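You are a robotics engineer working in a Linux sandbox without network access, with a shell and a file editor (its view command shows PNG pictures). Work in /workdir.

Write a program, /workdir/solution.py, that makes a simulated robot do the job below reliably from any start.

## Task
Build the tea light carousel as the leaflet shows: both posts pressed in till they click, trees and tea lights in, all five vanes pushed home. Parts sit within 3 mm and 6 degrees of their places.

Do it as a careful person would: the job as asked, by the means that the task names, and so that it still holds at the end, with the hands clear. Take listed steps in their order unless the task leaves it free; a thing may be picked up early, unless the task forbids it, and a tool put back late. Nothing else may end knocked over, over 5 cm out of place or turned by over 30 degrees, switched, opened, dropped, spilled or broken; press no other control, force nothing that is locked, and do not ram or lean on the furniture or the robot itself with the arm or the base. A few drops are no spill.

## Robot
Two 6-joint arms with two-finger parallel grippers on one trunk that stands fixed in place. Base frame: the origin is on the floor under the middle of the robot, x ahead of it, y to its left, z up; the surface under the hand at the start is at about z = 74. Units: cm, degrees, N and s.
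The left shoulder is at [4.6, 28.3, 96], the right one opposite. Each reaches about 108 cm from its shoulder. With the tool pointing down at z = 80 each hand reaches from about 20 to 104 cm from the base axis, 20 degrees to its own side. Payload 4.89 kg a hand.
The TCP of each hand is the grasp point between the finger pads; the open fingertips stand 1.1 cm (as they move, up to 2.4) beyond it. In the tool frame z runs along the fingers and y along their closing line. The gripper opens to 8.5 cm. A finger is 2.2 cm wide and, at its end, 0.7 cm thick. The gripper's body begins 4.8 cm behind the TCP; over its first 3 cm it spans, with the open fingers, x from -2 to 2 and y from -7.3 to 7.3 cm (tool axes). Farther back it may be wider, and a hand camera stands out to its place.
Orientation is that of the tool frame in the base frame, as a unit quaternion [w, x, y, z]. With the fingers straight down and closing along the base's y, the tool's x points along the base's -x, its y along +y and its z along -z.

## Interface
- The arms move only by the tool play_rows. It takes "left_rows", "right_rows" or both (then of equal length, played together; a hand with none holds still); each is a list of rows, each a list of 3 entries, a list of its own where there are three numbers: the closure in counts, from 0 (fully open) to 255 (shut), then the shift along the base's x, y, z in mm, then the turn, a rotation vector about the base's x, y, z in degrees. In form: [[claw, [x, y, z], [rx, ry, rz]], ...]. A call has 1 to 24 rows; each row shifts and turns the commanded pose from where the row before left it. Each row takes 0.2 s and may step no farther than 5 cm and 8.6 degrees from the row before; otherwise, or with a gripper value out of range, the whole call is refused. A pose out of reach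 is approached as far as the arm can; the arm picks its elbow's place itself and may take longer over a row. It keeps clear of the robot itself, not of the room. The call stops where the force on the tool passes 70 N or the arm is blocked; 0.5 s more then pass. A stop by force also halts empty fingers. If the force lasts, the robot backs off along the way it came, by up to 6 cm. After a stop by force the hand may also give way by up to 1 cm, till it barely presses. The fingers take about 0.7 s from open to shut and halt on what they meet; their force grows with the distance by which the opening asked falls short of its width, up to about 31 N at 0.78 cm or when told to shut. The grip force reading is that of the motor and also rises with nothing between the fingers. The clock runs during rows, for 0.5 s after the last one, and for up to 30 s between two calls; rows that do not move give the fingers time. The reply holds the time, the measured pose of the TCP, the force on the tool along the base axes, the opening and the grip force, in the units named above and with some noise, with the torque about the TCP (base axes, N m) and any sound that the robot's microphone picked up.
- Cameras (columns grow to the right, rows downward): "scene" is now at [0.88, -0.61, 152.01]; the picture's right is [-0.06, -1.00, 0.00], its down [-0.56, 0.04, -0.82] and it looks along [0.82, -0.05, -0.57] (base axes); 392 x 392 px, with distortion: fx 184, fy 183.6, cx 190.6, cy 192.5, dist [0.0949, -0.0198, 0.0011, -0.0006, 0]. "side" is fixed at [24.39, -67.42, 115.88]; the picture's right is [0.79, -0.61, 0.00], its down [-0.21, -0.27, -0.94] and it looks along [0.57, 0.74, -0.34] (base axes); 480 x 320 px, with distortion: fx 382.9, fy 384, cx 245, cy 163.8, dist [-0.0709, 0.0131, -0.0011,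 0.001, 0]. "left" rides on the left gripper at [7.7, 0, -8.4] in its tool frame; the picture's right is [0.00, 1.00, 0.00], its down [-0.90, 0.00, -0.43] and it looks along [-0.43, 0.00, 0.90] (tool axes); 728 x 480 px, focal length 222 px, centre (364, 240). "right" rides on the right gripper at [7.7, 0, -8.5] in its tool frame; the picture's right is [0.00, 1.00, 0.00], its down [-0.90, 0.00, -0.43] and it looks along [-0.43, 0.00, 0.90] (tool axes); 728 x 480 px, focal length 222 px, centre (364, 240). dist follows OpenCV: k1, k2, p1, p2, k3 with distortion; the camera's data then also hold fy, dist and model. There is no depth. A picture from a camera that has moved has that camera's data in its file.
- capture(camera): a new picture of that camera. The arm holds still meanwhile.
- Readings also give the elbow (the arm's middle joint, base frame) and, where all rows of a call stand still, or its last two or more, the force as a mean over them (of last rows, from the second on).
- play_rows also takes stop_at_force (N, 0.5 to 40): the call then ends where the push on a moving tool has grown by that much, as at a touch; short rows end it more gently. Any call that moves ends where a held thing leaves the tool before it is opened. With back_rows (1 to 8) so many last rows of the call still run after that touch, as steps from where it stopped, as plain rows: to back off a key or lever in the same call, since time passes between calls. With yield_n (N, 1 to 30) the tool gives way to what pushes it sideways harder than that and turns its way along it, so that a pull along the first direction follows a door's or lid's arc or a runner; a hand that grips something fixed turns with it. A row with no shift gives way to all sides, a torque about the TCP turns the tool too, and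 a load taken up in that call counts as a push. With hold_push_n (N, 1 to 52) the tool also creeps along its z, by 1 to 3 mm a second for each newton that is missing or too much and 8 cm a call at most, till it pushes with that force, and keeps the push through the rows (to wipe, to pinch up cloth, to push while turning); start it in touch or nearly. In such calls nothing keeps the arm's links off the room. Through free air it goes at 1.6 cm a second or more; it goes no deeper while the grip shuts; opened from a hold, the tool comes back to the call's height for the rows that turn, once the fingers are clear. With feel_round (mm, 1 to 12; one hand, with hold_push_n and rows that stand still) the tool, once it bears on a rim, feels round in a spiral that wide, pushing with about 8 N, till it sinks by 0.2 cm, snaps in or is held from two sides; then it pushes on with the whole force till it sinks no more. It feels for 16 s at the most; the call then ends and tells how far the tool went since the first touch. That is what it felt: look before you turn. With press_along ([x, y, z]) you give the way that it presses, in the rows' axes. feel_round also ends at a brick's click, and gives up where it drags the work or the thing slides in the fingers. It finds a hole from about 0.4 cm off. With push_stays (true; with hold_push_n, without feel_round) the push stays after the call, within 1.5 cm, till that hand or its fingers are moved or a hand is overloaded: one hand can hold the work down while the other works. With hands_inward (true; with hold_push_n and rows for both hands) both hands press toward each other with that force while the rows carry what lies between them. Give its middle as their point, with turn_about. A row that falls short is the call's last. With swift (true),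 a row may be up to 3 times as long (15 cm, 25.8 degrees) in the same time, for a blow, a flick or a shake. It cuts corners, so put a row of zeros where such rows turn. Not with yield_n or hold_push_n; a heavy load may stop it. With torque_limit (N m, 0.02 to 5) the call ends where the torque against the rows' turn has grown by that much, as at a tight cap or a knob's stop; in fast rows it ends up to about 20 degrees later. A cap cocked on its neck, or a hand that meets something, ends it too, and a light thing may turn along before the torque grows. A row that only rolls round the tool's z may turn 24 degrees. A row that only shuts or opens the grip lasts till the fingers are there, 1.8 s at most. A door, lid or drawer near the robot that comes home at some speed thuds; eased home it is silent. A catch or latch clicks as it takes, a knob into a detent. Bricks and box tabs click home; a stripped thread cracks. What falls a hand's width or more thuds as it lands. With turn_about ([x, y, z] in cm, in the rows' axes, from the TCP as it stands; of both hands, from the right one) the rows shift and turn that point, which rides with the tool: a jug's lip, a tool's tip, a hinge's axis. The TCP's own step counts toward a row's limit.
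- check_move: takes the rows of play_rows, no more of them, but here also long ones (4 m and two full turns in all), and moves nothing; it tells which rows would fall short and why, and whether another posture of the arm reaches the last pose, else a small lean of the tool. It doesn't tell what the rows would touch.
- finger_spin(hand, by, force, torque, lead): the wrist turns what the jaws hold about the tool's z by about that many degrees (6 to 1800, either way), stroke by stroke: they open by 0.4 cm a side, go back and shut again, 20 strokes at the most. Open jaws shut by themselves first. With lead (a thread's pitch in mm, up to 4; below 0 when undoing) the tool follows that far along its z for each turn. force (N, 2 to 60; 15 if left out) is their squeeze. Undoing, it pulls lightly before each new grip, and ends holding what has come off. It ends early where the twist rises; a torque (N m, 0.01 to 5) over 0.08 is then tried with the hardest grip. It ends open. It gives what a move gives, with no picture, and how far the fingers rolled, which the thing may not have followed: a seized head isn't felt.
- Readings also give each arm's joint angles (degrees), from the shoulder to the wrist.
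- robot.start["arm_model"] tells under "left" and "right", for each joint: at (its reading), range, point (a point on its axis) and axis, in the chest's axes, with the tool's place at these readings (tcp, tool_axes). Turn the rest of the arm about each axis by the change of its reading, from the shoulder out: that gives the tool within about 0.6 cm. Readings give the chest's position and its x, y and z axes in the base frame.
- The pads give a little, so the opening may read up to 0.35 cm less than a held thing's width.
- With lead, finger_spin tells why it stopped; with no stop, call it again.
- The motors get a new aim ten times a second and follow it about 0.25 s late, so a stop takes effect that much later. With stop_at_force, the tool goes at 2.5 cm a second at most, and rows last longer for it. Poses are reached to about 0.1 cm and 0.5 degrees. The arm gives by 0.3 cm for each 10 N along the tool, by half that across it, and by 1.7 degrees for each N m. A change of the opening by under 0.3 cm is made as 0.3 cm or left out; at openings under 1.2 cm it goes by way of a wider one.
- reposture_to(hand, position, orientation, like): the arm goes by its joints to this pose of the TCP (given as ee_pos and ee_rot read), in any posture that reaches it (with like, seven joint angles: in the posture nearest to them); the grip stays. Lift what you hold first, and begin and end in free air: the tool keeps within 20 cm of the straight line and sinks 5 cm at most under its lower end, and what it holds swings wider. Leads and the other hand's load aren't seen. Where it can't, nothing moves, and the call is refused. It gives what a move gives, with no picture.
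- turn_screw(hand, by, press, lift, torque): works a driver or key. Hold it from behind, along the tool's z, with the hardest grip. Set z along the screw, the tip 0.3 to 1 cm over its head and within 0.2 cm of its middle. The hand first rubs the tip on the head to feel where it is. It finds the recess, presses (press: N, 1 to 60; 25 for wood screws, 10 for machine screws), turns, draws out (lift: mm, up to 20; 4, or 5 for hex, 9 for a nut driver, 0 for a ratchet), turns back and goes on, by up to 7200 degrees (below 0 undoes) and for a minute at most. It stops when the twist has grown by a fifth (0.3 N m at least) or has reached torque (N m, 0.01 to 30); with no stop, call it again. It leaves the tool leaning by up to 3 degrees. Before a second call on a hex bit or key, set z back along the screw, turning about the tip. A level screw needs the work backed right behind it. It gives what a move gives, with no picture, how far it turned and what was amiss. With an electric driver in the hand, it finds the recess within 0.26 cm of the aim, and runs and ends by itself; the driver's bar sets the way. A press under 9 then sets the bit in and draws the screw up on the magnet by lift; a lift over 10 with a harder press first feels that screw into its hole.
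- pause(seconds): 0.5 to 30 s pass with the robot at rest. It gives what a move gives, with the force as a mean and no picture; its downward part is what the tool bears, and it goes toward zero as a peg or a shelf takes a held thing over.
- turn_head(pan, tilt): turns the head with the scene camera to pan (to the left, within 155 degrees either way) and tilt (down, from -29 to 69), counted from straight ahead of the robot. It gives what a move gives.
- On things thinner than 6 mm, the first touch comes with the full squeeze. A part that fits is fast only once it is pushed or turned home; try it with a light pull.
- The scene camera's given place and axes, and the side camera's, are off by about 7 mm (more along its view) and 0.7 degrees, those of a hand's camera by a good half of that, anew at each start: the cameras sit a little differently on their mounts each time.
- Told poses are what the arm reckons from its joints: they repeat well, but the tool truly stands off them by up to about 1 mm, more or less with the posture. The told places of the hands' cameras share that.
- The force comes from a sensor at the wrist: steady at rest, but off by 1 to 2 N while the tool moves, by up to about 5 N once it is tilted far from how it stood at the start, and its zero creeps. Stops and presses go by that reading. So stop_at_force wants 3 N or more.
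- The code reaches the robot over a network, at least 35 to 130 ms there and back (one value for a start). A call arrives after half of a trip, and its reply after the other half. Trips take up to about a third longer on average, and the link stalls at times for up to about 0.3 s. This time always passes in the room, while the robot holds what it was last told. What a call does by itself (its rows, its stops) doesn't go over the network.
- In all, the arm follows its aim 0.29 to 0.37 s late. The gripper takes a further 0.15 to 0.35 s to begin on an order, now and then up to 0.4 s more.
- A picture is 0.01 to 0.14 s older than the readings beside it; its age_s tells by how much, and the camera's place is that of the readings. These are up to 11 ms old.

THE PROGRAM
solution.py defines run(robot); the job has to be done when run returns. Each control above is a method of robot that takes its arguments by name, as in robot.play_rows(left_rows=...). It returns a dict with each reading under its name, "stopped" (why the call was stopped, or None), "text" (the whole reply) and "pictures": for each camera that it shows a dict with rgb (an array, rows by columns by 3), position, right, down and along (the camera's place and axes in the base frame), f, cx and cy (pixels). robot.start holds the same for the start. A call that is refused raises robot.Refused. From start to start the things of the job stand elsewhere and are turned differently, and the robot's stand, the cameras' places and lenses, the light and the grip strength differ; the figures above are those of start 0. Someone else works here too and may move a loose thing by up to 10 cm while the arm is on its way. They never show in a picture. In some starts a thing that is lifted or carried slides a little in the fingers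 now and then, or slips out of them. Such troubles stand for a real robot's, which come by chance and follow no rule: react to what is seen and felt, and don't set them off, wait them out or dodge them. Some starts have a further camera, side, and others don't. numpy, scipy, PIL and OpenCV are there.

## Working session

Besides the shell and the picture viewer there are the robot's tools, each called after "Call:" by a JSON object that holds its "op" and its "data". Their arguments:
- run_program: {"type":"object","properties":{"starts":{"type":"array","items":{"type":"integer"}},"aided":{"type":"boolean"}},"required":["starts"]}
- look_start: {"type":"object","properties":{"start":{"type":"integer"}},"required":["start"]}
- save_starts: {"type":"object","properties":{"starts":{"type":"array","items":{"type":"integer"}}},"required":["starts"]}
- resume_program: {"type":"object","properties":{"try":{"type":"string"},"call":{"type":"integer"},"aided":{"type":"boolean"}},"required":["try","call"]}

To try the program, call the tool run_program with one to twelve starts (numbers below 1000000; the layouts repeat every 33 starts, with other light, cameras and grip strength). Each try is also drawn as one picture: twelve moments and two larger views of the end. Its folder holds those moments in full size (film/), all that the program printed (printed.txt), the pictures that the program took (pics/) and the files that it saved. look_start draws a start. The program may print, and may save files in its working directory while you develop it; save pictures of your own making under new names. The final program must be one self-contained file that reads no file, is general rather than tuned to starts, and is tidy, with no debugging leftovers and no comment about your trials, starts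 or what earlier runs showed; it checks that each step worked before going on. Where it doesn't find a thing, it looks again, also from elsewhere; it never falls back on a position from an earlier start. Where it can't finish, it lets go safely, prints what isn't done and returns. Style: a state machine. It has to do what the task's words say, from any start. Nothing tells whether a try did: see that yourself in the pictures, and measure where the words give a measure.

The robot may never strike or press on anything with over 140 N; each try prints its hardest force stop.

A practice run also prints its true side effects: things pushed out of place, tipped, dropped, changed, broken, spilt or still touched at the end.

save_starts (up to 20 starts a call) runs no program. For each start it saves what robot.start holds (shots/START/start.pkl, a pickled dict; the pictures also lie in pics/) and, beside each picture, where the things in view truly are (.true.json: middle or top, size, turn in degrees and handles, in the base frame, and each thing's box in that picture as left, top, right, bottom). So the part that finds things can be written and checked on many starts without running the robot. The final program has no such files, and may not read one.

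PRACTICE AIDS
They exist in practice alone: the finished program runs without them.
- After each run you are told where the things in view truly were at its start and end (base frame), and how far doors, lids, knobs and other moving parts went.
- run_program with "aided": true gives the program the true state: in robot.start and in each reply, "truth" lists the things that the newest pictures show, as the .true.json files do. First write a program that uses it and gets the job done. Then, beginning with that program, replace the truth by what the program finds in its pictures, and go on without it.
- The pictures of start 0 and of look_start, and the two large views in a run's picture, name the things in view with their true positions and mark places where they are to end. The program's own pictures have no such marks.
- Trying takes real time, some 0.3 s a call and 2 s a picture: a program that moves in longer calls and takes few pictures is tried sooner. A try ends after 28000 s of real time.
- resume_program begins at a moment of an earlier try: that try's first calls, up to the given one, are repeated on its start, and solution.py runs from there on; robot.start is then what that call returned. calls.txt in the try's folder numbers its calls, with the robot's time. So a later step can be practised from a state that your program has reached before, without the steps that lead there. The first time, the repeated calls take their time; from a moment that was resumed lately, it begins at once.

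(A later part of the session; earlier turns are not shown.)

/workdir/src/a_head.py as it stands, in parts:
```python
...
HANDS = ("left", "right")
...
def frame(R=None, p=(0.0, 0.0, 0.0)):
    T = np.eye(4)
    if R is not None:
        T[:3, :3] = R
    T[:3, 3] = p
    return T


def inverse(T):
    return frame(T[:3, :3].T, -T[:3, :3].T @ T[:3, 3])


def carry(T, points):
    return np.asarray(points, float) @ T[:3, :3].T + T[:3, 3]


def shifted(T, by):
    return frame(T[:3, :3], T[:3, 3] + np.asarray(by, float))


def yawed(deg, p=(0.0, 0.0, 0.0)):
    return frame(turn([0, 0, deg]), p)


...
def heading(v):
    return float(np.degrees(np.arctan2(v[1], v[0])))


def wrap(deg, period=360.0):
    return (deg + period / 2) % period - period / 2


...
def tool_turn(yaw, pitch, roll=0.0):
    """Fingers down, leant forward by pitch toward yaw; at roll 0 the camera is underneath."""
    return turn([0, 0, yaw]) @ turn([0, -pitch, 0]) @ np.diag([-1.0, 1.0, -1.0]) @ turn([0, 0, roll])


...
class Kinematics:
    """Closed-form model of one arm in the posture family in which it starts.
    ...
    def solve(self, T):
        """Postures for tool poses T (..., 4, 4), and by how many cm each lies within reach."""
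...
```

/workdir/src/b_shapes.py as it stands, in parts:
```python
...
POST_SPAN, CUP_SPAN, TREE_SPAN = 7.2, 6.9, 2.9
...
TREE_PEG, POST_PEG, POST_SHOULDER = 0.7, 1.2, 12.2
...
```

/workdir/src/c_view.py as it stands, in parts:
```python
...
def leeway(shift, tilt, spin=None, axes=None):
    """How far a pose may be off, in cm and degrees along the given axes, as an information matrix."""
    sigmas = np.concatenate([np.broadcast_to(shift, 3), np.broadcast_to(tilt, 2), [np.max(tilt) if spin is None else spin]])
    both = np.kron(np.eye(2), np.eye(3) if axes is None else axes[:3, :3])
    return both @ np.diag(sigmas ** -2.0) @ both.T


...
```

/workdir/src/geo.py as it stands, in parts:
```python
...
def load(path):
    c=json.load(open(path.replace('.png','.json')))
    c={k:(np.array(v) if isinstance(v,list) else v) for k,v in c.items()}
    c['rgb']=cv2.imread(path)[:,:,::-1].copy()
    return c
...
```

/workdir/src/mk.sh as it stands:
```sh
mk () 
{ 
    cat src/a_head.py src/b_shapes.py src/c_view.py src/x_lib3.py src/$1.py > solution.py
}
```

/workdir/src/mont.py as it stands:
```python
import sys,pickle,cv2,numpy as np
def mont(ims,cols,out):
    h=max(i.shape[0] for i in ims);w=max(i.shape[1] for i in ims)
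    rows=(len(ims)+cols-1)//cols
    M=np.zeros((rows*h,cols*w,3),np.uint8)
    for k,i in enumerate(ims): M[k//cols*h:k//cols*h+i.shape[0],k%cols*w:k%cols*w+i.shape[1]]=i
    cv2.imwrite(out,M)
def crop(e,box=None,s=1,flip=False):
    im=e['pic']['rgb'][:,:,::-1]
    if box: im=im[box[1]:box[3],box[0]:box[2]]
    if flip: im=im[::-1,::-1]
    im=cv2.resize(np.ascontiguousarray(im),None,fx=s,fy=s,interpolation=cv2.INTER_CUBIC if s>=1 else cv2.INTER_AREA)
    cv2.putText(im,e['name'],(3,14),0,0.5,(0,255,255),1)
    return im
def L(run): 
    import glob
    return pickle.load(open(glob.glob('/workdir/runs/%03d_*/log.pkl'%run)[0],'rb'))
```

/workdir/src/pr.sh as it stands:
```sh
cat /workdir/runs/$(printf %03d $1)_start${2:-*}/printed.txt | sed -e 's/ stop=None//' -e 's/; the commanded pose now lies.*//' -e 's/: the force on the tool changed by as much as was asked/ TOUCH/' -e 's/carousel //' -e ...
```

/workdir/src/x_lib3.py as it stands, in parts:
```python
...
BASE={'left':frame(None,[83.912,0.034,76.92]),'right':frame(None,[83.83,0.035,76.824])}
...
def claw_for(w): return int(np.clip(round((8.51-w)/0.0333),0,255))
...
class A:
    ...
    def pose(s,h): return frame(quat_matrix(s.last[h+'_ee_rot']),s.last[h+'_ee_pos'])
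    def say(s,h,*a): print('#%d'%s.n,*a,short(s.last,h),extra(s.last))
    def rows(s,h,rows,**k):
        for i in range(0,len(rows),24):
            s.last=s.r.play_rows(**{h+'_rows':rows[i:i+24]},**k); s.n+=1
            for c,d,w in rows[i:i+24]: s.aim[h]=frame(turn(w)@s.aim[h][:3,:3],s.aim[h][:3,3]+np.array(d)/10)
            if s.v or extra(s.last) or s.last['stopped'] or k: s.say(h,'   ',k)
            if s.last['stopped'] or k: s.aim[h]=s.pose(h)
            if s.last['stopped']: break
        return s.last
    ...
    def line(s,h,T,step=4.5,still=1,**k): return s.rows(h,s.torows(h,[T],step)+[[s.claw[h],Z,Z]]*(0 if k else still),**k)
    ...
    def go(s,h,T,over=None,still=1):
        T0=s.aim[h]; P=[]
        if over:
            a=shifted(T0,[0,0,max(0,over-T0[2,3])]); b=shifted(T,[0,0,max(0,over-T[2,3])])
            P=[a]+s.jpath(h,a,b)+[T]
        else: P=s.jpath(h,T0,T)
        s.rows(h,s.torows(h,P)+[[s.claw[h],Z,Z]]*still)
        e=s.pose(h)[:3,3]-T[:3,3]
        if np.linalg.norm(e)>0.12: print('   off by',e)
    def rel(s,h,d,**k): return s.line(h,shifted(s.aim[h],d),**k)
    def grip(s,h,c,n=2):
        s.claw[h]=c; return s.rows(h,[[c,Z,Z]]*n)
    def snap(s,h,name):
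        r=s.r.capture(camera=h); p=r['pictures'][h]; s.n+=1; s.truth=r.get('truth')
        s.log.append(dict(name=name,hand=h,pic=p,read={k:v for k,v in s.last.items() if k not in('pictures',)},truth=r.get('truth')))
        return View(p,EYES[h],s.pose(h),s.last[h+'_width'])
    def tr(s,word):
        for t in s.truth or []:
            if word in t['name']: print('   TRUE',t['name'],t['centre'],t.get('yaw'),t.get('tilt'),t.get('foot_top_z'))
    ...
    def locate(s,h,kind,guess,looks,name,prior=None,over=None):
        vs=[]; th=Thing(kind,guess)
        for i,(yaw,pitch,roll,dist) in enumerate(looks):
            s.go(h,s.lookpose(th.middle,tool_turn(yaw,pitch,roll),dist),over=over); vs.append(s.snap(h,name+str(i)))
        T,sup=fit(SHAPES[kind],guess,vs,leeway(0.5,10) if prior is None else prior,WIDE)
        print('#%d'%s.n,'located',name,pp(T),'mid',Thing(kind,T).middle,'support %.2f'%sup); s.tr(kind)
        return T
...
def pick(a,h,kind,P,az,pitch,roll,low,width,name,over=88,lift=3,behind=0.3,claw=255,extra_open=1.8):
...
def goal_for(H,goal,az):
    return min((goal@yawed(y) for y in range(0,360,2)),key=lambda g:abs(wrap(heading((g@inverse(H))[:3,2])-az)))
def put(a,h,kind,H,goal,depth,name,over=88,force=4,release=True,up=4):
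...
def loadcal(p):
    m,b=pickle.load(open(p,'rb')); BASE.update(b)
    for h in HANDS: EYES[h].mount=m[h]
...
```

Call:
{"op": "resume_program", "data": {"try": "013_start33", "call": 125, "aided": true}}

```text
start 33: the program ran to its end; ended at 292 s after 62 calls; force stops 0; side effects: none; picture: runs/014_start33/film.png
truly, at the start (base frame, cm): carousel turntable middle [73.7, 25.9, 76.5], turned 100.0 degrees; wooden tree middle [78.0, 34.0, 77.5], turned 178.0 degrees; beeswax tea light middle [68.4, -19.0, 75.7], turned -90.0 degrees; wooden tree middle [82.0, 16.9, 77.5], turned 5.0 degrees; beeswax tea light middle [75.2, -38.1, 75.4], turned 61.0 degrees; carousel bridge middle [64.9, -6.7, 75.4], turned -107.0 degrees; carousel spindle middle [90.4, 26.0, 82.4], turned -90.0 degrees; carousel hub middle [79.6, -14.5, 75.9], turned -176.0 degrees; carousel vane middle [89.7, -17.5, 75.7], turned 0.0 degrees; carousel vane middle [89.7, -24.5, 75.7], turned 0.0 degrees; carousel vane middle [89.7, -31.5, 75.7], turned 0.0 degrees; carousel vane middle [78.7, -24.5, 75.7], turned 0.0 degrees; carousel vane middle [78.7, -31.5, 75.7], turned 0.0 degrees; carousel post middle [90.4, 33.0, 81.7], turned -90.0 degrees; carousel post middle [90.4, 19.0, 81.7], turned -90.0 degrees; carousel project board middle [80.4, 0.0, 75.1], turned -90.0 degrees
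truly, at the end (base frame, cm): carousel turntable middle [83.7, 0.0, 78.6], turned 94.0 degrees; wooden tree middle [83.5, 2.9, 80.5], turned 124.0 degrees; beeswax tea light middle [90.5, -0.1, 77.7], turned -21.0 degrees; wooden tree middle [83.9, -2.9, 80.5], turned -48.0 degrees; beeswax tea light middle [76.8, 0.0, 77.7], turned 62.0 degrees; carousel bridge middle [64.9, -6.7, 75.4], turned -107.0 degrees; carousel spindle middle [90.6, 25.4, 82.4], turned -92.0 degrees; carousel hub middle [79.6, -14.5, 75.9], turned -176.0 degrees; carousel vane middle [89.7, -17.5, 75.7], turned 0.0 degrees; carousel vane middle [89.7, -24.5, 75.7], turned 0.0 degrees; carousel vane middle [89.7, -31.5, 75.7], turned 0.0 degrees; carousel vane middle [78.7, -24.5, 75.7], turned 0.0 degrees; carousel vane middle [78.7, -31.5, 75.7], turned 0.0 degrees; carousel post middle [83.7, 7.2, 82.4], turned -102.0 degrees; carousel post middle [83.7, -7.2, 82.4], turned -102.0 degrees; carousel project board middle [80.4, 0.0, 75.1], turned -90.0 degrees
5, 90.9]
   TRUE carousel post [83.7, -7.2, 82.4] -102.0 0 [75.7, 89.1]
   off by [ 0.1  -0.03 -1.38]
over 0.5133044686289594 [83.67  7.23 75.99] rot [  0.8   1.7 -12.1] tilt 1.9 goal [83.72  7.15 75.66] rot [ -0.   -0.  -11.9] tilt 0.0
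   TRUE carousel post [83.7, 7.3, 84.0] -102.0 1 [77.3, 90.7]
   TRUE carousel post [83.7, -7.2, 82.4] -102.0 0 [75.7, 89.1]
#48     {'stop_at_force': 4} l t275.8 p[82.81, 7.64, 83.92] f[0.1, -0.7, 1.7] tq[0.14, 0.08, 0.13] w1.44 g24.4 stop=stopped in row 14 (left hand): the force on the tool changed by as much as was asked; the commanded pose now lies on the row's line, as far along as the tool got stopped in row 14 (left hand): the force on the tool changed by as much as was asked; the commanded pose now lies on the row's line, as far along as the tool got
   TRUE carousel post [83.7, 7.3, 82.5] -102.0 1 [75.8, 89.3]
   TRUE carousel post [83.7, -7.2, 82.4] -102.0 0 [75.7, 89.1]
   TRUE carousel base [83.7, 0.0, 76.4] -90.0 0 [74.9, 77.9]
   TRUE carousel turntable [83.7, 0.0, 78.6] 94.0 0 [77.0, 80.2]
expected [83.63  7.25 74.44] rot [  0.5   1.1 -12.1] tilt 1.2
#50 press 0 l t277.2 p[82.8, 7.64, 83.91] f[0.0, -0.8, 4.3] tq[0.15, 0.06, 0.13] w1.44 g24.7 stop=None 
#51 press 1 l t278.6 p[82.79, 7.64, 83.9] f[-0.9, -0.7, 8.0] tq[0.16, 0.04, 0.16] w1.44 g24.7 stop=None 
#52 press 2 l t279.9 p[82.77, 7.65, 83.88] f[-0.7, -0.4, 11.4] tq[0.13, 0.1, 0.11] w1.44 g24.5 stop=None 
#53     {} l t281.3 p[82.84, 7.59, 83.76] f[0.9, -2.0, 13.9] tq[0.2, 0.0, 0.1] w1.44 g24.5 stop=None heard: snap
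#53 press 3 l t281.3 p[82.84, 7.59, 83.76] f[0.9, -2.0, 13.9] tq[0.2, 0.0, 0.1] w1.44 g24.5 stop=None heard: snap
#54 press 4 l t282.6 p[82.84, 7.59, 83.76] f[-1.1, -0.7, 17.0] tq[0.2, 0.01, 0.12] w1.44 g25.0 stop=None 
#55 press 5 l t284.0 p[82.83, 7.59, 83.75] f[-1.4, -0.5, 20.1] tq[0.18, -0.01, 0.12] w1.44 g24.6 stop=None 
#56 press 6 l t285.4 p[82.83, 7.58, 83.71] f[0.6, -0.6, 22.5] tq[0.12, -0.17, 0.12] w1.44 g24.6 stop=None 
#57 press 7 l t286.7 p[82.84, 7.57, 83.39] f[1.0, -0.7, 19.3] tq[0.13, -0.15, 0.09] w1.44 g24.6 stop=None 
   TRUE carousel post [83.7, 7.2, 82.4] -102.0 0 [75.7, 89.1]
   TRUE carousel post [83.7, -7.2, 82.4] -102.0 0 [75.7, 89.1]
   TRUE carousel base [83.7, 0.0, 76.4] -90.0 0 [74.9, 77.9]
#59 eased l t288.0 p[82.85, 7.57, 83.39] f[2.5, -1.1, 11.1] tq[0.11, -0.22, 0.1] w1.44 g24.9 stop=None 
   TRUE carousel post [83.7, 7.2, 82.4] -102.0 0 [75.7, 89.1]
   TRUE carousel post [83.7, -7.2, 82.4] -102.0 0 [75.7, 89.1]
```

```bash
cd /workdir; sh src/pr.sh 14 33 260 | grep -v turntable; tail -1 runs/014_start33/calls.txt
```

```text
#4 located base [83.73 -0.05 76.86] rot [-0.  -0.   0.1] tilt 0.0 mid [83.73 -0.05 76.36] support 0.42
   TRUE base [83.7, 0.0, 76.4] -90.0 0 [74.9, 77.9]
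#8 located post0 [90.5 18.9 74.9] rot [-0.2 -0.5 -0. ] tilt 0.5 mid [90.45 18.92 81.6 ] support 0.81
   TRUE post [90.4, 33.0, 81.7] -90.0 0 [75.0, 88.4]
   TRUE post [90.4, 19.0, 81.7] -90.0 0 [75.0, 88.4]
#10 at l t224.5 p[89.47, 19.13, 87.39] f[-0.3, -0.5, 0.6] tq[0.11, 0.01, 0.12] w3.25 g0.0 
#12 gripped l t226.2 p[89.47, 19.13, 87.38] f[-0.2, -0.5, 1.0] tq[0.09, 0.07, 0.11] w1.44 g24.8 
#14 lifted l t228.0 p[89.46, 19.16, 89.85] f[-0.3, -0.6, -0.3] tq[0.09, -0.05, 0.11] w1.44 g24.8 
in hand 0.8310090099115534 [-0.01  0.04  0.05] rot [ 0.3 -0.1 -0. ] tilt 0.3
   TRUE post [90.4, 33.0, 81.7] -90.0 0 [75.0, 88.4]
   TRUE post [90.4, 19.0, 84.2] -90.0 0 [77.5, 90.9]
over 0.8780301287946304 [83.66 -7.29 77.28] rot [ -0.    0.2 -12. ] tilt 0.2 goal [83.74 -7.25 75.66] rot [ -0.   -0.  -11.9] tilt 0.0
   TRUE post [90.4, 33.0, 81.7] -90.0 0 [75.0, 88.4]
   TRUE post [83.7, -7.3, 84.0] -102.0 0 [77.3, 90.7]
#19     {'stop_at_force': 4} l t236.0 p[82.86, -6.89, 88.21] f[0.5, -1.0, 1.4] tq[0.16, -0.01, 0.14] w1.44 g24.8 stop=stopped in row 14 (left hand) TOUCH
   TRUE post [90.4, 33.0, 81.7] -90.0 0 [75.0, 88.4]
   TRUE post [83.7, -7.2, 82.5] -102.0 0 [75.8, 89.2]
   TRUE base [83.7, 0.0, 76.4] -90.0 0 [74.9, 77.9]
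expected [83.69 -7.32 75.76] rot [ -0.2  -0.  -12. ] tilt 0.2
#21 press 0 l t237.5 p[82.85, -6.88, 88.2] f[-0.1, -0.9, 4.0] tq[0.2, 0.02, 0.16] w1.44 g24.2 
#22 press 1 l t238.8 p[82.84, -6.88, 88.19] f[-0.2, -0.6, 7.2] tq[0.2, 0.07, 0.14] w1.44 g24.3 
#23 press 2 l t240.2 p[82.83, -6.87, 88.18] f[-0.3, -0.3, 9.9] tq[0.19, 0.04, 0.13] w1.44 g25.2 
#24 press 3 l t241.5 p[82.82, -6.86, 88.17] f[-0.8, 0.1, 13.2] tq[0.2, 0.02, 0.14] w1.44 g24.6 
#25     {} l t242.9 p[82.86, -6.84, 88.11] f[0.0, 0.0, 15.3] tq[0.18, -0.04, 0.15] w1.44 g24.7 heard: snap
#25 press 4 l t242.9 p[82.86, -6.84, 88.11] f[0.0, 0.0, 15.3] tq[0.18, -0.04, 0.15] w1.44 g24.7 heard: snap
#26 press 5 l t244.2 p[82.85, -6.83, 88.11] f[-0.4, 0.1, 18.1] tq[0.18, -0.01, 0.1] w1.44 g24.8 
#27 press 6 l t245.6 p[82.85, -6.83, 88.09] f[-0.3, 0.0, 21.5] tq[0.17, -0.06, 0.13] w1.44 g25.1 
#28 press 7 l t246.9 p[82.83, -6.83, 87.91] f[-0.6, -0.1, 21.9] tq[0.13, -0.21, 0.15] w1.44 g25.1 
   TRUE post [90.4, 33.0, 81.7] -90.0 0 [75.0, 88.4]
   TRUE post [83.7, -7.2, 82.4] -102.0 0 [75.7, 89.1]
   TRUE base [83.7, 0.0, 76.4] -90.0 0 [74.9, 77.9]
#30 eased l t248.2 p[82.85, -6.84, 87.91] f[0.2, -0.4, 13.5] tq[0.11, -0.19, 0.11] w1.44 g24.7 
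   TRUE post [90.4, 33.0, 81.7] -90.0 0 [75.0, 88.4]
   TRUE post [83.7, -7.2, 82.4] -102.0 0 [75.7, 89.1]
   off by [ 0.04 -0.01 -1.33]
   off by [ 0.   -0.04 -1.33]
#37 located post1 [90.41 32.94 74.97] rot [-0.  -0.1 -0. ] tilt 0.1 mid [90.39 32.94 81.67] support 0.82
   TRUE post [90.4, 33.0, 81.7] -90.0 0 [75.0, 88.4]
   TRUE post [83.7, -7.2, 82.4] -102.0 0 [75.7, 89.1]
   off by [ 0.08 -0.03 -1.33]
#39 at l t264.3 p[89.52, 33.09, 83.09] f[-0.1, -0.8, 0.4] tq[0.12, 0.03, 0.14] w3.00 g0.1 
#41 gripped l t266.0 p[89.52, 33.09, 83.09] f[0.1, -0.4, 0.8] tq[0.1, 0.05, 0.09] w1.44 g25.0 
#43 lifted l t267.6 p[89.52, 33.11, 85.62] f[0.2, -0.1, -0.7] tq[0.05, -0.02, 0.06] w1.44 g25.3 
in hand 0.5510126169703057 [-0.01  0.07  0.02] rot [0.9 1.  0. ] tilt 1.3
   TRUE post [90.4, 32.9, 84.2] -90.0 0 [77.5, 90.9]
   TRUE post [83.7, -7.2, 82.4] -102.0 0 [75.7, 89.1]
   off by [ 0.1  -0.03 -1.38]
over 0.5133044686289594 [83.67  7.23 75.99] rot [  0.8   1.7 -12.1] tilt 1.9 goal [83.72  7.15 75.66] rot [ -0.   -0.  -11.9] tilt 0.0
   TRUE post [83.7, 7.3, 84.0] -102.0 1 [77.3, 90.7]
   TRUE post [83.7, -7.2, 82.4] -102.0 0 [75.7, 89.1]
#48     {'stop_at_force': 4} l t275.8 p[82.81, 7.64, 83.92] f[0.1, -0.7, 1.7] tq[0.14, 0.08, 0.13] w1.44 g24.4 stop=stopped in row 14 (left hand) TOUCH
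   TRUE post [83.7, 7.3, 82.5] -102.0 1 [75.8, 89.3]
   TRUE post [83.7, -7.2, 82.4] -102.0 0 [75.7, 89.1]
   TRUE base [83.7, 0.0, 76.4] -90.0 0 [74.9, 77.9]
expected [83.63  7.25 74.44] rot [  0.5   1.1 -12.1] tilt 1.2
#50 press 0 l t277.2 p[82.8, 7.64, 83.91] f[0.0, -0.8, 4.3] tq[0.15, 0.06, 0.13] w1.44 g24.7 
#51 press 1 l t278.6 p[82.79, 7.64, 83.9] f[-0.9, -0.7, 8.0] tq[0.16, 0.04, 0.16] w1.44 g24.7 
#52 press 2 l t279.9 p[82.77, 7.65, 83.88] f[-0.7, -0.4, 11.4] tq[0.13, 0.1, 0.11] w1.44 g24.5 
#53     {} l t281.3 p[82.84, 7.59, 83.76] f[0.9, -2.0, 13.9] tq[0.2, 0.0, 0.1] w1.44 g24.5 heard: snap
#53 press 3 l t281.3 p[82.84, 7.59, 83.76] f[0.9, -2.0, 13.9] tq[0.2, 0.0, 0.1] w1.44 g24.5 heard: snap
#54 press 4 l t282.6 p[82.84, 7.59, 83.76] f[-1.1, -0.7, 17.0] tq[0.2, 0.01, 0.12] w1.44 g25.0 
#55 press 5 l t284.0 p[82.83, 7.59, 83.75] f[-1.4, -0.5, 20.1] tq[0.18, -0.01, 0.12] w1.44 g24.6 
#56 press 6 l t285.4 p[82.83, 7.58, 83.71] f[0.6, -0.6, 22.5] tq[0.12, -0.17, 0.12] w1.44 g24.6 
#57 press 7 l t286.7 p[82.84, 7.57, 83.39] f[1.0, -0.7, 19.3] tq[0.13, -0.15, 0.09] w1.44 g24.6 
   TRUE post [83.7, 7.2, 82.4] -102.0 0 [75.7, 89.1]
   TRUE post [83.7, -7.2, 82.4] -102.0 0 [75.7, 89.1]
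   TRUE base [83.7, 0.0, 76.4] -90.0 0 [74.9, 77.9]
#59 eased l t288.0 p[82.85, 7.57, 83.39] f[2.5, -1.1, 11.1] tq[0.11, -0.22, 0.1] w1.44 g24.9 
   TRUE post [83.7, 7.2, 82.4] -102.0 0 [75.7, 89.1]
   TRUE post [83.7, -7.2, 82.4] -102.0 0 [75.7, 89.1]
187 291.8 s play_rows
```

```bash
cd /workdir; cat > src/t_reach.py <<'EOF'
exec(open('/workdir/src/dev.py').read())
st=pickle.load(open('/workdir/shots/0/start.pkl','rb'))
K={h:Kinematics(st,h) for h in HANDS}
for name,z,azs in (('bridge',92,(90,)),('spindle',102,(0,30,60)),('hub',96.5,(0,30,60,90))):
  for c in ((83.9,0),(88.9,0),(88.9,10),(88.9,-10)):
    for az in azs:
        print(name,c,'az',az,[ (p,round(float(K['right'].solve(frame(tool_turn(az,p),[*c,z]))[1]),1)) for p in (0,10,20,30,40,50,60,70)])
EOF
python3 src/t_reach.py; python3 - <<'EOF'
import json,glob
for s in range(32):
    for c in ('right','left','scene'):
        d=json.load(open('/workdir/shots/%d/pics/000_%s.true.json'%(s,c)))['things']
        v=[t['centre'] for t in d if 'spindle' in t['name']]
        if v: print(s,(round(v[0][0]-90.4),round(v[0][1]-26)),end='; '); break
EOF
```

```text
bridge (83.9, 0) az 90 [(0, 1.5), (10, 3.6), (20, 5.6), (30, 7.4), (40, 6.2), (50, 3.6), (60, 1.1), (70, -1.4)]
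bridge (88.9, 0) az 90 [(0, -2.8), (10, -0.9), (20, 1.0), (30, 2.8), (40, 4.4), (50, 3.6), (60, 1.1), (70, -1.4)]
bridge (88.9, 10) az 90 [(0, -7.7), (10, -5.3), (20, -3.1), (30, -1.0), (40, 0.8), (50, 2.3), (60, 1.5), (70, -0.9)]
bridge (88.9, -10) az 90 [(0, 1.1), (10, 2.7), (20, 4.2), (30, 5.5), (40, 6.0), (50, 3.5), (60, 1.0), (70, -1.5)]
spindle (83.9, 0) az 0 [(0, -1.6), (10, 2.5), (20, 6.4), (30, 9.9), (40, 12.3), (50, 11.3), (60, 10.5), (70, 9.9)]
spindle (83.9, 0) az 30 [(0, -1.6), (10, 3.0), (20, 7.4), (30, 11.5), (40, 14.0), (50, 13.5), (60, 13.1), (70, 10.4)]
spindle (83.9, 0) az 60 [(0, -1.6), (10, 2.3), (20, 6.1), (30, 9.7), (40, 8.9), (50, 7.0), (60, 5.4), (70, 4.0)]
spindle (88.9, 0) az 0 [(0, -5.8), (10, -1.7), (20, 2.2), (30, 5.8), (40, 8.9), (50, 11.2), (60, 10.9), (70, 10.3)]
spindle (88.9, 0) az 30 [(0, -5.8), (10, -1.2), (20, 3.2), (30, 7.2), (40, 10.7), (50, 13.3), (60, 12.8), (70, 11.7)]
spindle (88.9, 0) az 60 [(0, -5.8), (10, -2.0), (20, 1.7), (30, 5.3), (40, 8.4), (50, 6.9), (60, 5.3), (70, 3.8)]
spindle (88.9, 10) az 0 [(0, -10.5), (10, -6.6), (20, -2.9), (30, 0.5), (40, 3.4), (50, 5.5), (60, 6.7), (70, 6.9)]
spindle (88.9, 10) az 30 [(0, -10.5), (10, -5.9), (20, -1.6), (30, 2.4), (40, 5.8), (50, 8.5), (60, 10.2), (70, 10.9)]
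spindle (88.9, 10) az 60 [(0, -10.5), (10, -6.5), (20, -2.6), (30, 1.1), (40, 4.3), (50, 6.8), (60, 6.6), (70, 5.5)]
spindle (88.9, -10) az 0 [(0, -1.9), (10, 2.4), (20, 6.5), (30, 10.3), (40, 13.5), (50, 13.0), (60, 12.5), (70, 11.1)]
spindle (88.9, -10) az 30 [(0, -1.9), (10, 2.6), (20, 7.0), (30, 11.0), (40, 12.6), (50, 11.8), (60, 11.1), (70, 10.5)]
spindle (88.9, -10) az 60 [(0, -1.9), (10, 1.6), (20, 5.1), (30, 8.4), (40, 7.9), (50, 5.9), (60, 3.9), (70, 2.2)]
hub (83.9, 0) az 0 [(0, 0.2), (10, 4.3), (20, 8.1), (30, 11.5), (40, 12.3), (50, 11.3), (60, 10.5), (70, 9.9)]
hub (83.9, 0) az 30 [(0, 0.2), (10, 4.8), (20, 9.1), (30, 13.0), (40, 14.0), (50, 13.5), (60, 12.7), (70, 9.0)]
hub (83.9, 0) az 60 [(0, 0.2), (10, 4.1), (20, 7.8), (30, 10.7), (40, 8.9), (50, 7.0), (60, 5.4), (70, 4.0)]
hub (83.9, 0) az 90 [(0, 0.2), (10, 2.3), (20, 4.4), (30, 6.4), (40, 6.2), (50, 3.6), (60, 1.1), (70, -1.4)]
hub (88.9, 0) az 0 [(0, -4.0), (10, 0.0), (20, 3.8), (30, 7.3), (40, 10.1), (50, 11.6), (60, 10.9), (70, 10.3)]
hub (88.9, 0) az 30 [(0, -4.0), (10, 0.5), (20, 4.8), (30, 8.6), (40, 11.9), (50, 13.3), (60, 12.8), (70, 10.4)]
hub (88.9, 0) az 60 [(0, -4.0), (10, -0.3), (20, 3.4), (30, 6.8), (40, 8.8), (50, 6.9), (60, 5.3), (70, 3.8)]
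hub (88.9, 0) az 90 [(0, -4.0), (10, -2.0), (20, -0.1), (30, 1.8), (40, 3.5), (50, 3.6), (60, 1.1), (70, -1.4)]
hub (88.9, 10) az 0 [(0, -8.8), (10, -5.0), (20, -1.4), (30, 1.8), (40, 4.5), (50, 6.3), (60, 7.3), (70, 7.1)]
hub (88.9, 10) az 30 [(0, -8.8), (10, -4.3), (20, -0.1), (30, 3.8), (40, 7.0), (50, 9.3), (60, 10.8), (70, 11.1)]
hub (88.9, 10) az 60 [(0, -8.8), (10, -4.8), (20, -1.0), (30, 2.5), (40, 5.5), (50, 7.7), (60, 6.6), (70, 5.5)]
hub (88.9, 10) az 90 [(0, -8.8), (10, -6.4), (20, -4.1), (30, -2.0), (40, 0.0), (50, 1.7), (60, 1.5), (70, -0.9)]
hub (88.9, -10) az 0 [(0, -0.1), (10, 4.1), (20, 8.2), (30, 11.8), (40, 13.6), (50, 13.0), (60, 12.5), (70, 9.8)]
hub (88.9, -10) az 30 [(0, -0.1), (10, 4.4), (20, 8.7), (30, 12.6), (40, 12.6), (50, 11.8), (60, 11.1), (70, 9.5)]
hub (88.9, -10) az 60 [(0, -0.1), (10, 3.4), (20, 6.8), (30, 10.0), (40, 7.9), (50, 5.9), (60, 3.9), (70, 2.2)]
hub (88.9, -10) az 90 [(0, -0.1), (10, 1.5), (20, 3.0), (30, 4.4), (40, 5.8), (50, 3.5), (60, 1.0), (70, -1.5)]
0 (0, 0); 1 (0, 0); 2 (0, 0); 3 (5, -5); 4 (0, -5); 5 (0, -10); 6 (5, -5); 7 (0, 10); 8 (0, 0); 9 (0, 0); 10 (5, -10); 11 (0, 5); 12 (0, 0); 13 (0, 0); 14 (0, 0); 15 (5, -5); 16 (0, 0); 17 (0, 0); 18 (0, 10); 19 (0, 5); 20 (0, 0); 21 (0, 5); 22 (0, 0); 23 (5, 10); 24 (5, -5); 25 (0, 0); 26 (0, 0); 27 (0, 5); 28 (0, 0); 29 (0, 0); 30 (0, 0); 31 (0, 0); 
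```

```bash
cd /workdir; python3 - <<'EOF'
s=open('src/x_lib3.py').read()
s=s.replace("""        if np.linalg.norm(e)>0.12: print('   off by',e)
""","""        if np.linalg.norm(e)>0.15:
            print('   off by',e); s.aim[h]=s.pose(h); s.line(h,T)
""")
open('src/x_lib3.py','w').write(s)
EOF
cat > src/e3.py <<'EOF'

CLAW={'left':claw_for(3),'right':claw_for(4.7)}
def job(a):
    loadcal('/workdir/runs/013_start33/cal.pkl'); h='left'
    a.go(h,frame(tool_turn(0,30),[70,28,98]),over=96)
    h='right'
    B=shifted(BASE[h],[-0.17,0,0])
    p=[a.locate(h,'post',B@frame(None,[0,sg*POST_SPAN,-POST_PEG]),[(25,55,0,17),(55,45,0,17)],'post%d'%sg,leeway(0.3,1,0.1),over=96) for sg in (-1,1)]
    tops=[carry(P,[0,0,POST_SHOULDER]) for P in p]; print(tops)
    P=a.locate(h,'bridge',yawed(73,[64.9,-6.7,74.9]),[(25,15,0,16),(60,20,0,16)],'bridge',leeway(0.5,2,3),over=96)
    H=pick(a,h,'bridge',P,heading(P[:3,0]),25,0,0.12,2.6,'bridge',over=84,behind=0.6)
    goal=yawed(heading(tops[1]-tops[0]),(tops[0]+tops[1])/2)
    put(a,h,'bridge',H,goal,1.2,'bridge',over=95,release=False)
    for k in range(3):
        a.rows(h,[[255,[0,0,-2],Z],[255,Z,Z],[255,Z,Z]]); a.say(h,'press',k)
    a.rel(h,[0,0,0.55]); a.grip(h,claw_for(3.8)); a.snap(h,'bridge_open'); a.tr('bridge'); a.rel(h,[0,0,4])
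    BR=a.locate(h,'bridge',goal,[(25,35,0,14),(25,45,150,14)],'bridgeset',leeway(0.5,2,3),over=97)
    a.go(h,frame(tool_turn(0,30),[70,-28,98]),over=98)
    h='left'
    BR=a.locate(h,'bridge',goal,[(-25,35,0,14),(-25,45,-150,14)],'bridgeset',leeway(0.5,2,3),over=97)
    P=a.locate(h,'spindle',frame(None,[90.6,25.4,74.9]),[(-12,55,0,18),(-40,50,0,18)],'spindle',leeway(0.5,3,0.1),over=99)
    H=pick(a,h,'spindle',P,-12,55,0,12.3,1.0,'spindle',over=94,lift=2.5,behind=0)
    goal=goal_for(H,BR@frame(None,[0,0,0]),-28)
    put(a,h,'spindle',H,goal,1.0,'spindle',over=106,release=False)
    a.rel(h,[0,0,-7.5],step=0.5,stop_at_force=4); a.snap(h,'spindle_mid'); a.tr('spindle')
    a.rel(h,[0,0,-3],step=0.15,stop_at_force=4); a.snap(h,'spindle_low'); a.tr('spindle');a.tr('turntable')
    for k in range(4):
        a.rows(h,[[255,[0,0,-2],Z],[255,Z,Z],[255,Z,Z]]); a.say(h,'press',k)
    a.rel(h,[0,0,0.75]); a.grip(h,claw_for(3)); a.snap(h,'spindle_open'); a.tr('spindle'); a.rel(h,-a.aim[h][:3,2]*6)
    S=a.locate(h,'spindle',frame(None,[83.7,0,78.8]),[(-25,65,0,20),(-55,55,0,20)],'spindleset',leeway(0.5,2,0.1),over=97)
    a.go(h,frame(tool_turn(0,30),[70,28,98]),over=98)
EOF
. src/mk.sh; mk e3
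```

```text
(no output)
```

Call:
{"op": "resume_program", "data": {"try": "014_start33", "call": 187, "aided": true}}

```text
start 33: the program ran to its end; ended at 422 s after 78 calls; force stops 0; side effects: none; picture: runs/015_start33/film.png
truly, at the start (base frame, cm): carousel turntable middle [73.7, 25.9, 76.5], turned 100.0 degrees; wooden tree middle [78.0, 34.0, 77.5], turned 178.0 degrees; beeswax tea light middle [68.4, -19.0, 75.7], turned -90.0 degrees; wooden tree middle [82.0, 16.9, 77.5], turned 5.0 degrees; beeswax tea light middle [75.2, -38.1, 75.4], turned 61.0 degrees; carousel bridge middle [64.9, -6.7, 75.4], turned -107.0 degrees; carousel spindle middle [90.4, 26.0, 82.4], turned -90.0 degrees; carousel hub middle [79.6, -14.5, 75.9], turned -176.0 degrees; carousel vane middle [89.7, -17.5, 75.7], turned 0.0 degrees; carousel vane middle [89.7, -24.5, 75.7], turned 0.0 degrees; carousel vane middle [89.7, -31.5, 75.7], turned 0.0 degrees; carousel vane middle [78.7, -24.5, 75.7], turned 0.0 degrees; carousel vane middle [78.7, -31.5, 75.7], turned 0.0 degrees; carousel post middle [90.4, 33.0, 81.7], turned -90.0 degrees; carousel post middle [90.4, 19.0, 81.7], turned -90.0 degrees; carousel project board middle [80.4, 0.0, 75.1], turned -90.0 degrees
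truly, at the end (base frame, cm): carousel turntable middle [83.7, 0.0, 78.6], turned 94.0 degrees; wooden tree middle [83.5, 2.9, 80.5], turned 124.0 degrees; beeswax tea light middle [90.5, -0.1, 77.7], turned -21.0 degrees; wooden tree middle [83.9, -2.9, 80.5], turned -48.0 degrees; beeswax tea light middle [76.8, 0.0, 77.7], turned 62.0 degrees; carousel bridge middle [83.7, 0.0, 88.4], turned -90.0 degrees; carousel spindle middle [83.7, -0.1, 86.2], turned -108.0 degrees; carousel hub middle [79.6, -14.5, 75.9], turned -176.0 degrees; carousel vane middle [89.7, -17.5, 75.7], turned 0.0 degrees; carousel vane middle [89.7, -24.5, 75.7], turned 0.0 degrees; carousel vane middle [89.7, -31.5, 75.7], turned 0.0 degrees; carousel vane middle [78.7, -24.5, 75.7], turned 0.0 degrees; carousel vane middle [78.7, -31.5, 75.7], turned 0.0 degrees; carousel post middle [83.7, 7.2, 82.4], turned -102.0 degrees; carousel post middle [83.7, -7.2, 82.4], turned -102.0 degrees; carousel project board middle [80.4, 0.0, 75.1], turned -90.0 degrees
spindle [90.7, 25.2, 82.4] -93.0 7 [74.9, 89.9]
#51 at l t384.3 p[89.56, 24.68, 89.5] f[-0.2, -0.8, 0.3] tq[0.12, 0.0, 0.15] w2.72 g0.1 stop=None 
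#53 gripped l t385.9 p[89.56, 24.71, 89.51] f[-0.1, 0.7, 0.6] tq[0.17, -0.03, 0.15] w1.01 g24.9 stop=None 
#55 lifted l t387.6 p[89.66, 24.37, 91.94] f[0.0, -0.5, -0.5] tq[0.1, -0.06, 0.09] w1.01 g24.7 stop=None 
in hand 0.8344777706609982 [ 0.    0.04 -0.05] rot [ 0.  -1.   0.1] tilt 1.0
   TRUE carousel spindle [90.7, 24.9, 84.8] -93.0 7 [77.3, 92.4]
over 0.8096961354587282 [83.82 -0.13 89.26] rot [ -0.2  -1.6 -15.8] tilt 1.6 goal [83.82 -0.03 87.86] rot [  0.1  -1.7 -15.9] tilt 1.7
   TRUE carousel spindle [83.7, -0.1, 96.8] -109.0 0 [89.3, 104.3]
#60     {'stop_at_force': 4} l t395.5 p[82.42, 0.54, 102.02] f[0.7, -1.6, 0.3] tq[0.2, 0.12, 0.18] w1.01 g24.8 stop=None 
   TRUE carousel spindle [83.7, -0.1, 95.0] -109.0 0 [87.5, 102.5]
   TRUE carousel base [83.7, 0.0, 76.4] -90.0 0 [74.9, 77.9]
   TRUE carousel turntable [83.7, 0.0, 78.6] 94.0 0 [77.0, 80.2]
expected [83.85 -0.1  87.4 ] rot [ -0.2  -1.8 -15.8] tilt 1.8
#62     {'stop_at_force': 4} l t399.3 p[82.4, 0.55, 94.59] f[0.5, -1.3, 0.6] tq[0.22, 0.1, 0.17] w1.01 g24.7 stop=None 
   TRUE carousel spindle [83.7, -0.1, 87.5] -109.0 0 [80.0, 95.0]
#64     {'stop_at_force': 4} l t402.5 p[82.37, 0.55, 93.25] f[0.9, -1.6, 1.5] tq[0.18, 0.04, 0.2] w1.01 g24.7 stop=stopped in row 12 (left hand): the force on the tool changed by as much as was asked; the commanded pose now lies on the row's line, as far along as the tool got stopped in row 12 (left hand): the force on the tool changed by as much as was asked; the commanded pose now lies on the row's line, as far along as the tool got
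   TRUE carousel spindle [83.7, -0.1, 86.2] -109.0 0 [78.7, 93.7]
   TRUE carousel turntable [83.7, 0.0, 78.6] 94.0 0 [77.0, 80.2]
#66 press 0 l t403.9 p[82.38, 0.55, 93.25] f[0.4, -1.2, 4.3] tq[0.21, 0.14, 0.19] w1.01 g24.3 stop=None 
#67 press 1 l t405.3 p[82.35, 0.56, 93.24] f[0.0, -1.2, 7.6] tq[0.21, 0.12, 0.21] w1.01 g24.3 stop=None 
#68 press 2 l t406.7 p[82.4, 0.56, 93.23] f[0.0, -1.2, 10.9] tq[0.18, 0.14, 0.17] w1.01 g24.8 stop=None 
#69 press 3 l t408.0 p[82.35, 0.57, 93.23] f[0.0, -1.1, 14.3] tq[0.16, 0.05, 0.18] w1.01 g24.6 stop=None 
   TRUE carousel spindle [83.7, -0.1, 86.2] -108.0 0 [78.7, 93.7]
#77 located spindleset [83.67 -0.05 78.59] rot [ 0.1 -0.1  0. ] tilt 0.2 mid [83.65 -0.05 86.09] support 0.65
   TRUE carousel spindle [83.7, -0.1, 86.2] -108.0 0 [78.7, 93.7]
```

```bash
cd /workdir; sh src/pr.sh 15 33 230 | grep -v "TRUE base"; tail -1 runs/015_start33/calls.txt
```

```text
#5 located post-1 [83.69 -7.25 75.7 ] rot [-0.2  0.3  0. ] tilt 0.3 mid [83.72 -7.23 82.4 ] support 0.82
   TRUE post [83.7, 7.2, 82.4] -102.0 0 [75.7, 89.1]
   TRUE post [83.7, -7.2, 82.4] -102.0 0 [75.7, 89.1]
#9 located post1 [83.71  7.15 75.68] rot [-0.2  0.3  0. ] tilt 0.4 mid [83.74  7.18 82.38] support 0.82
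   TRUE post [83.7, 7.2, 82.4] -102.0 0 [75.7, 89.1]
   TRUE post [83.7, -7.2, 82.4] -102.0 0 [75.7, 89.1]
[array([83.75, -7.21, 87.9 ]), array([83.76,  7.2 , 87.88])]
#13 located bridge [64.92 -6.75 74.93] rot [-0.3  0.  72.9] tilt 0.3 mid [64.92 -6.75 75.43] support 0.87
   TRUE bridge [64.9, -6.7, 75.4] -107.0 0 [74.9, 75.9]
#15 at r t321.4 p[64.72, -7.31, 77.71] f[-0.4, 0.4, 0.5] tq[-0.11, 0.0, 0.01] w4.41 g0.1 
#17 gripped r t323.2 p[64.72, -7.31, 77.71] f[-0.1, 0.5, 0.8] tq[-0.09, 0.01, 0.01] w2.60 g24.6 
#19 lifted r t325.1 p[64.72, -7.32, 80.67] f[-0.4, 0.6, -0.3] tq[-0.09, -0.02, 0.01] w2.60 g24.7 
in hand 0.8721529428020528 [ 0.   -0.02 -0.06] rot [-0.5 -0.1  0.1] tilt 0.5
   TRUE bridge [64.9, -6.7, 78.3] -107.0 0 [77.8, 78.9]
over 0.8102397771149304 [83.75 -0.01 89.48] rot [ 0.4 -0.  89.9] tilt 0.4 goal [83.76 -0.   87.89] rot [ 0.   0.  89.9] tilt 0.0
   TRUE bridge [83.8, 0.0, 90.0] -90.0 1 [89.4, 90.6]
#24     {'stop_at_force': 4} r t333.3 p[83.76, -0.65, 90.75] f[-0.4, 0.2, 1.3] tq[-0.14, -0.01, 0.04] w2.60 g25.5 stop=stopped in row 14 (right hand) TOUCH
   TRUE bridge [83.7, 0.0, 88.4] -90.0 1 [87.9, 88.9]
   TRUE turntable [83.7, 0.0, 78.6] 94.0 0 [77.0, 80.2]
expected [83.76 -0.04 87.94] rot [ 0.1  0.  90. ] tilt 0.1
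#26 press 0 r t334.7 p[83.77, -0.65, 90.75] f[-0.7, -0.1, 4.5] tq[-0.13, -0.03, 0.02] w2.60 g24.7 
#27 press 1 r t336.1 p[83.78, -0.66, 90.74] f[-1.7, 0.2, 7.6] tq[-0.17, 0.01, 0.03] w2.60 g24.7 
#28 press 2 r t337.4 p[83.79, -0.66, 90.74] f[-2.8, -0.1, 10.9] tq[-0.11, -0.01, 0.05] w2.60 g25.0 
   TRUE bridge [83.8, 0.0, 88.4] -90.0 0 [87.9, 88.9]
#37 located bridgeset [83.77 -0.03 87.9 ] rot [-0.2 -0.3 90. ] tilt 0.3 mid [83.77 -0.03 88.4 ] support 0.67
   TRUE bridge [83.8, 0.0, 88.4] -90.0 0 [87.9, 88.9]
#44 located bridgeset [83.82 -0.03 87.86] rot [-1.4 -1.2 90.1] tilt 1.7 mid [83.8  -0.03 88.36] support 0.69
   TRUE bridge [83.8, 0.0, 88.4] -90.0 0 [87.9, 88.9]
#49 located spindle [90.34 26.07 74.91] rot [6.5 2.3 0. ] tilt 6.9 mid [90.64 25.22 82.35] support 0.73
   TRUE spindle [90.7, 25.2, 82.4] -93.0 7 [74.9, 89.9]
#51 at l t384.3 p[89.56, 24.68, 89.5] f[-0.2, -0.8, 0.3] tq[0.12, 0.0, 0.15] w2.72 g0.1 
#53 gripped l t385.9 p[89.56, 24.71, 89.51] f[-0.1, 0.7, 0.6] tq[0.17, -0.03, 0.15] w1.01 g24.9 
#55 lifted l t387.6 p[89.66, 24.37, 91.94] f[0.0, -0.5, -0.5] tq[0.1, -0.06, 0.09] w1.01 g24.7 
in hand 0.8344777706609982 [ 0.    0.04 -0.05] rot [ 0.  -1.   0.1] tilt 1.0
   TRUE spindle [90.7, 24.9, 84.8] -93.0 7 [77.3, 92.4]
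over 0.8096961354587282 [83.82 -0.13 89.26] rot [ -0.2  -1.6 -15.8] tilt 1.6 goal [83.82 -0.03 87.86] rot [  0.1  -1.7 -15.9] tilt 1.7
   TRUE spindle [83.7, -0.1, 96.8] -109.0 0 [89.3, 104.3]
#60     {'stop_at_force': 4} l t395.5 p[82.42, 0.54, 102.02] f[0.7, -1.6, 0.3] tq[0.2, 0.12, 0.18] w1.01 g24.8 
   TRUE spindle [83.7, -0.1, 95.0] -109.0 0 [87.5, 102.5]
   TRUE turntable [83.7, 0.0, 78.6] 94.0 0 [77.0, 80.2]
expected [83.85 -0.1  87.4 ] rot [ -0.2  -1.8 -15.8] tilt 1.8
#62     {'stop_at_force': 4} l t399.3 p[82.4, 0.55, 94.59] f[0.5, -1.3, 0.6] tq[0.22, 0.1, 0.17] w1.01 g24.7 
   TRUE spindle [83.7, -0.1, 87.5] -109.0 0 [80.0, 95.0]
#64     {'stop_at_force': 4} l t402.5 p[82.37, 0.55, 93.25] f[0.9, -1.6, 1.5] tq[0.18, 0.04, 0.2] w1.01 g24.7 stop=stopped in row 12 (left hand) TOUCH
   TRUE spindle [83.7, -0.1, 86.2] -109.0 0 [78.7, 93.7]
   TRUE turntable [83.7, 0.0, 78.6] 94.0 0 [77.0, 80.2]
#66 press 0 l t403.9 p[82.38, 0.55, 93.25] f[0.4, -1.2, 4.3] tq[0.21, 0.14, 0.19] w1.01 g24.3 
#67 press 1 l t405.3 p[82.35, 0.56, 93.24] f[0.0, -1.2, 7.6] tq[0.21, 0.12, 0.21] w1.01 g24.3 
#68 press 2 l t406.7 p[82.4, 0.56, 93.23] f[0.0, -1.2, 10.9] tq[0.18, 0.14, 0.17] w1.01 g24.8 
#69 press 3 l t408.0 p[82.35, 0.57, 93.23] f[0.0, -1.1, 14.3] tq[0.16, 0.05, 0.18] w1.01 g24.6 
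   TRUE spindle [83.7, -0.1, 86.2] -108.0 0 [78.7, 93.7]
#77 located spindleset [83.67 -0.05 78.59] rot [ 0.1 -0.1  0. ] tilt 0.2 mid [83.65 -0.05 86.09] support 0.65
   TRUE spindle [83.7, -0.1, 86.2] -108.0 0 [78.7, 93.7]
265 421.5 s play_rows
```

```bash
cd /workdir; cat > src/e3.py <<'EOF'

CLAW={'left':claw_for(3),'right':claw_for(3.8)}
def job(a):
    loadcal('/workdir/runs/013_start33/cal.pkl'); h='right'
    S=a.locate(h,'spindle',frame(None,[83.7,0,78.7]),[(25,65,0,20),(55,55,0,20)],'spindleset',leeway(0.5,1,0.1),over=97)
    top=carry(S,[0,0,15]); print(top)
    P=a.locate(h,'hub',yawed(-176,[79.6,-14.5,74.9]),[(0,35,0,14),(30,30,0,14)],'hub',leeway(0.5,1,3),over=97)
    # slot towards -y at the end
    az=28-(-90-heading(P[:3,0])); az=10+wrap(az-10,72); print('az',az)
    H=pick(a,h,'hub',P,az,25,0,0.4,5.2,'hub',over=84,behind=0.5,extra_open=1.2)
    goal=min((yawed(-90+72*k,[top[0],top[1],92.7]) for k in range(5)),key=lambda g:abs(wrap(heading((g@inverse(H))[:3,2])-28)))
    a.go(h,shifted(a.aim[h],[-5,0,12]))
    put(a,h,'hub',H,goal,1.2,'hub',over=99,release=False)
    for k in range(5):
        a.rows(h,[[255,[0,0,-2],Z],[255,Z,Z],[255,Z,Z]]); a.say(h,'press',k)
    a.rel(h,[0,0,0.95]); a.grip(h,claw_for(6.5)); a.snap(h,'hub_open'); a.tr('hub'); a.rel(h,[0,0,4])
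    HB=a.locate(h,'hub',v_last(a,h,H),[(45,60,0,13),(75,50,0,13)],'hubset',leeway(0.5,2,3),over=101)
    P=a.locate(h,'vane',frame(None,[78.7-4.075,-24.5,75.72]),[(0,20,0,14),(10,10,150,14)],'vane',leeway(0.5,1,3),over=100)
    pickle.dump((HB,P),open('st.pkl','wb'))
def v_last(a,h,H): return shifted(a.aim[h],[0,0,-4])@H
EOF
. src/mk.sh; mk e3
```

```text
(no output)
```

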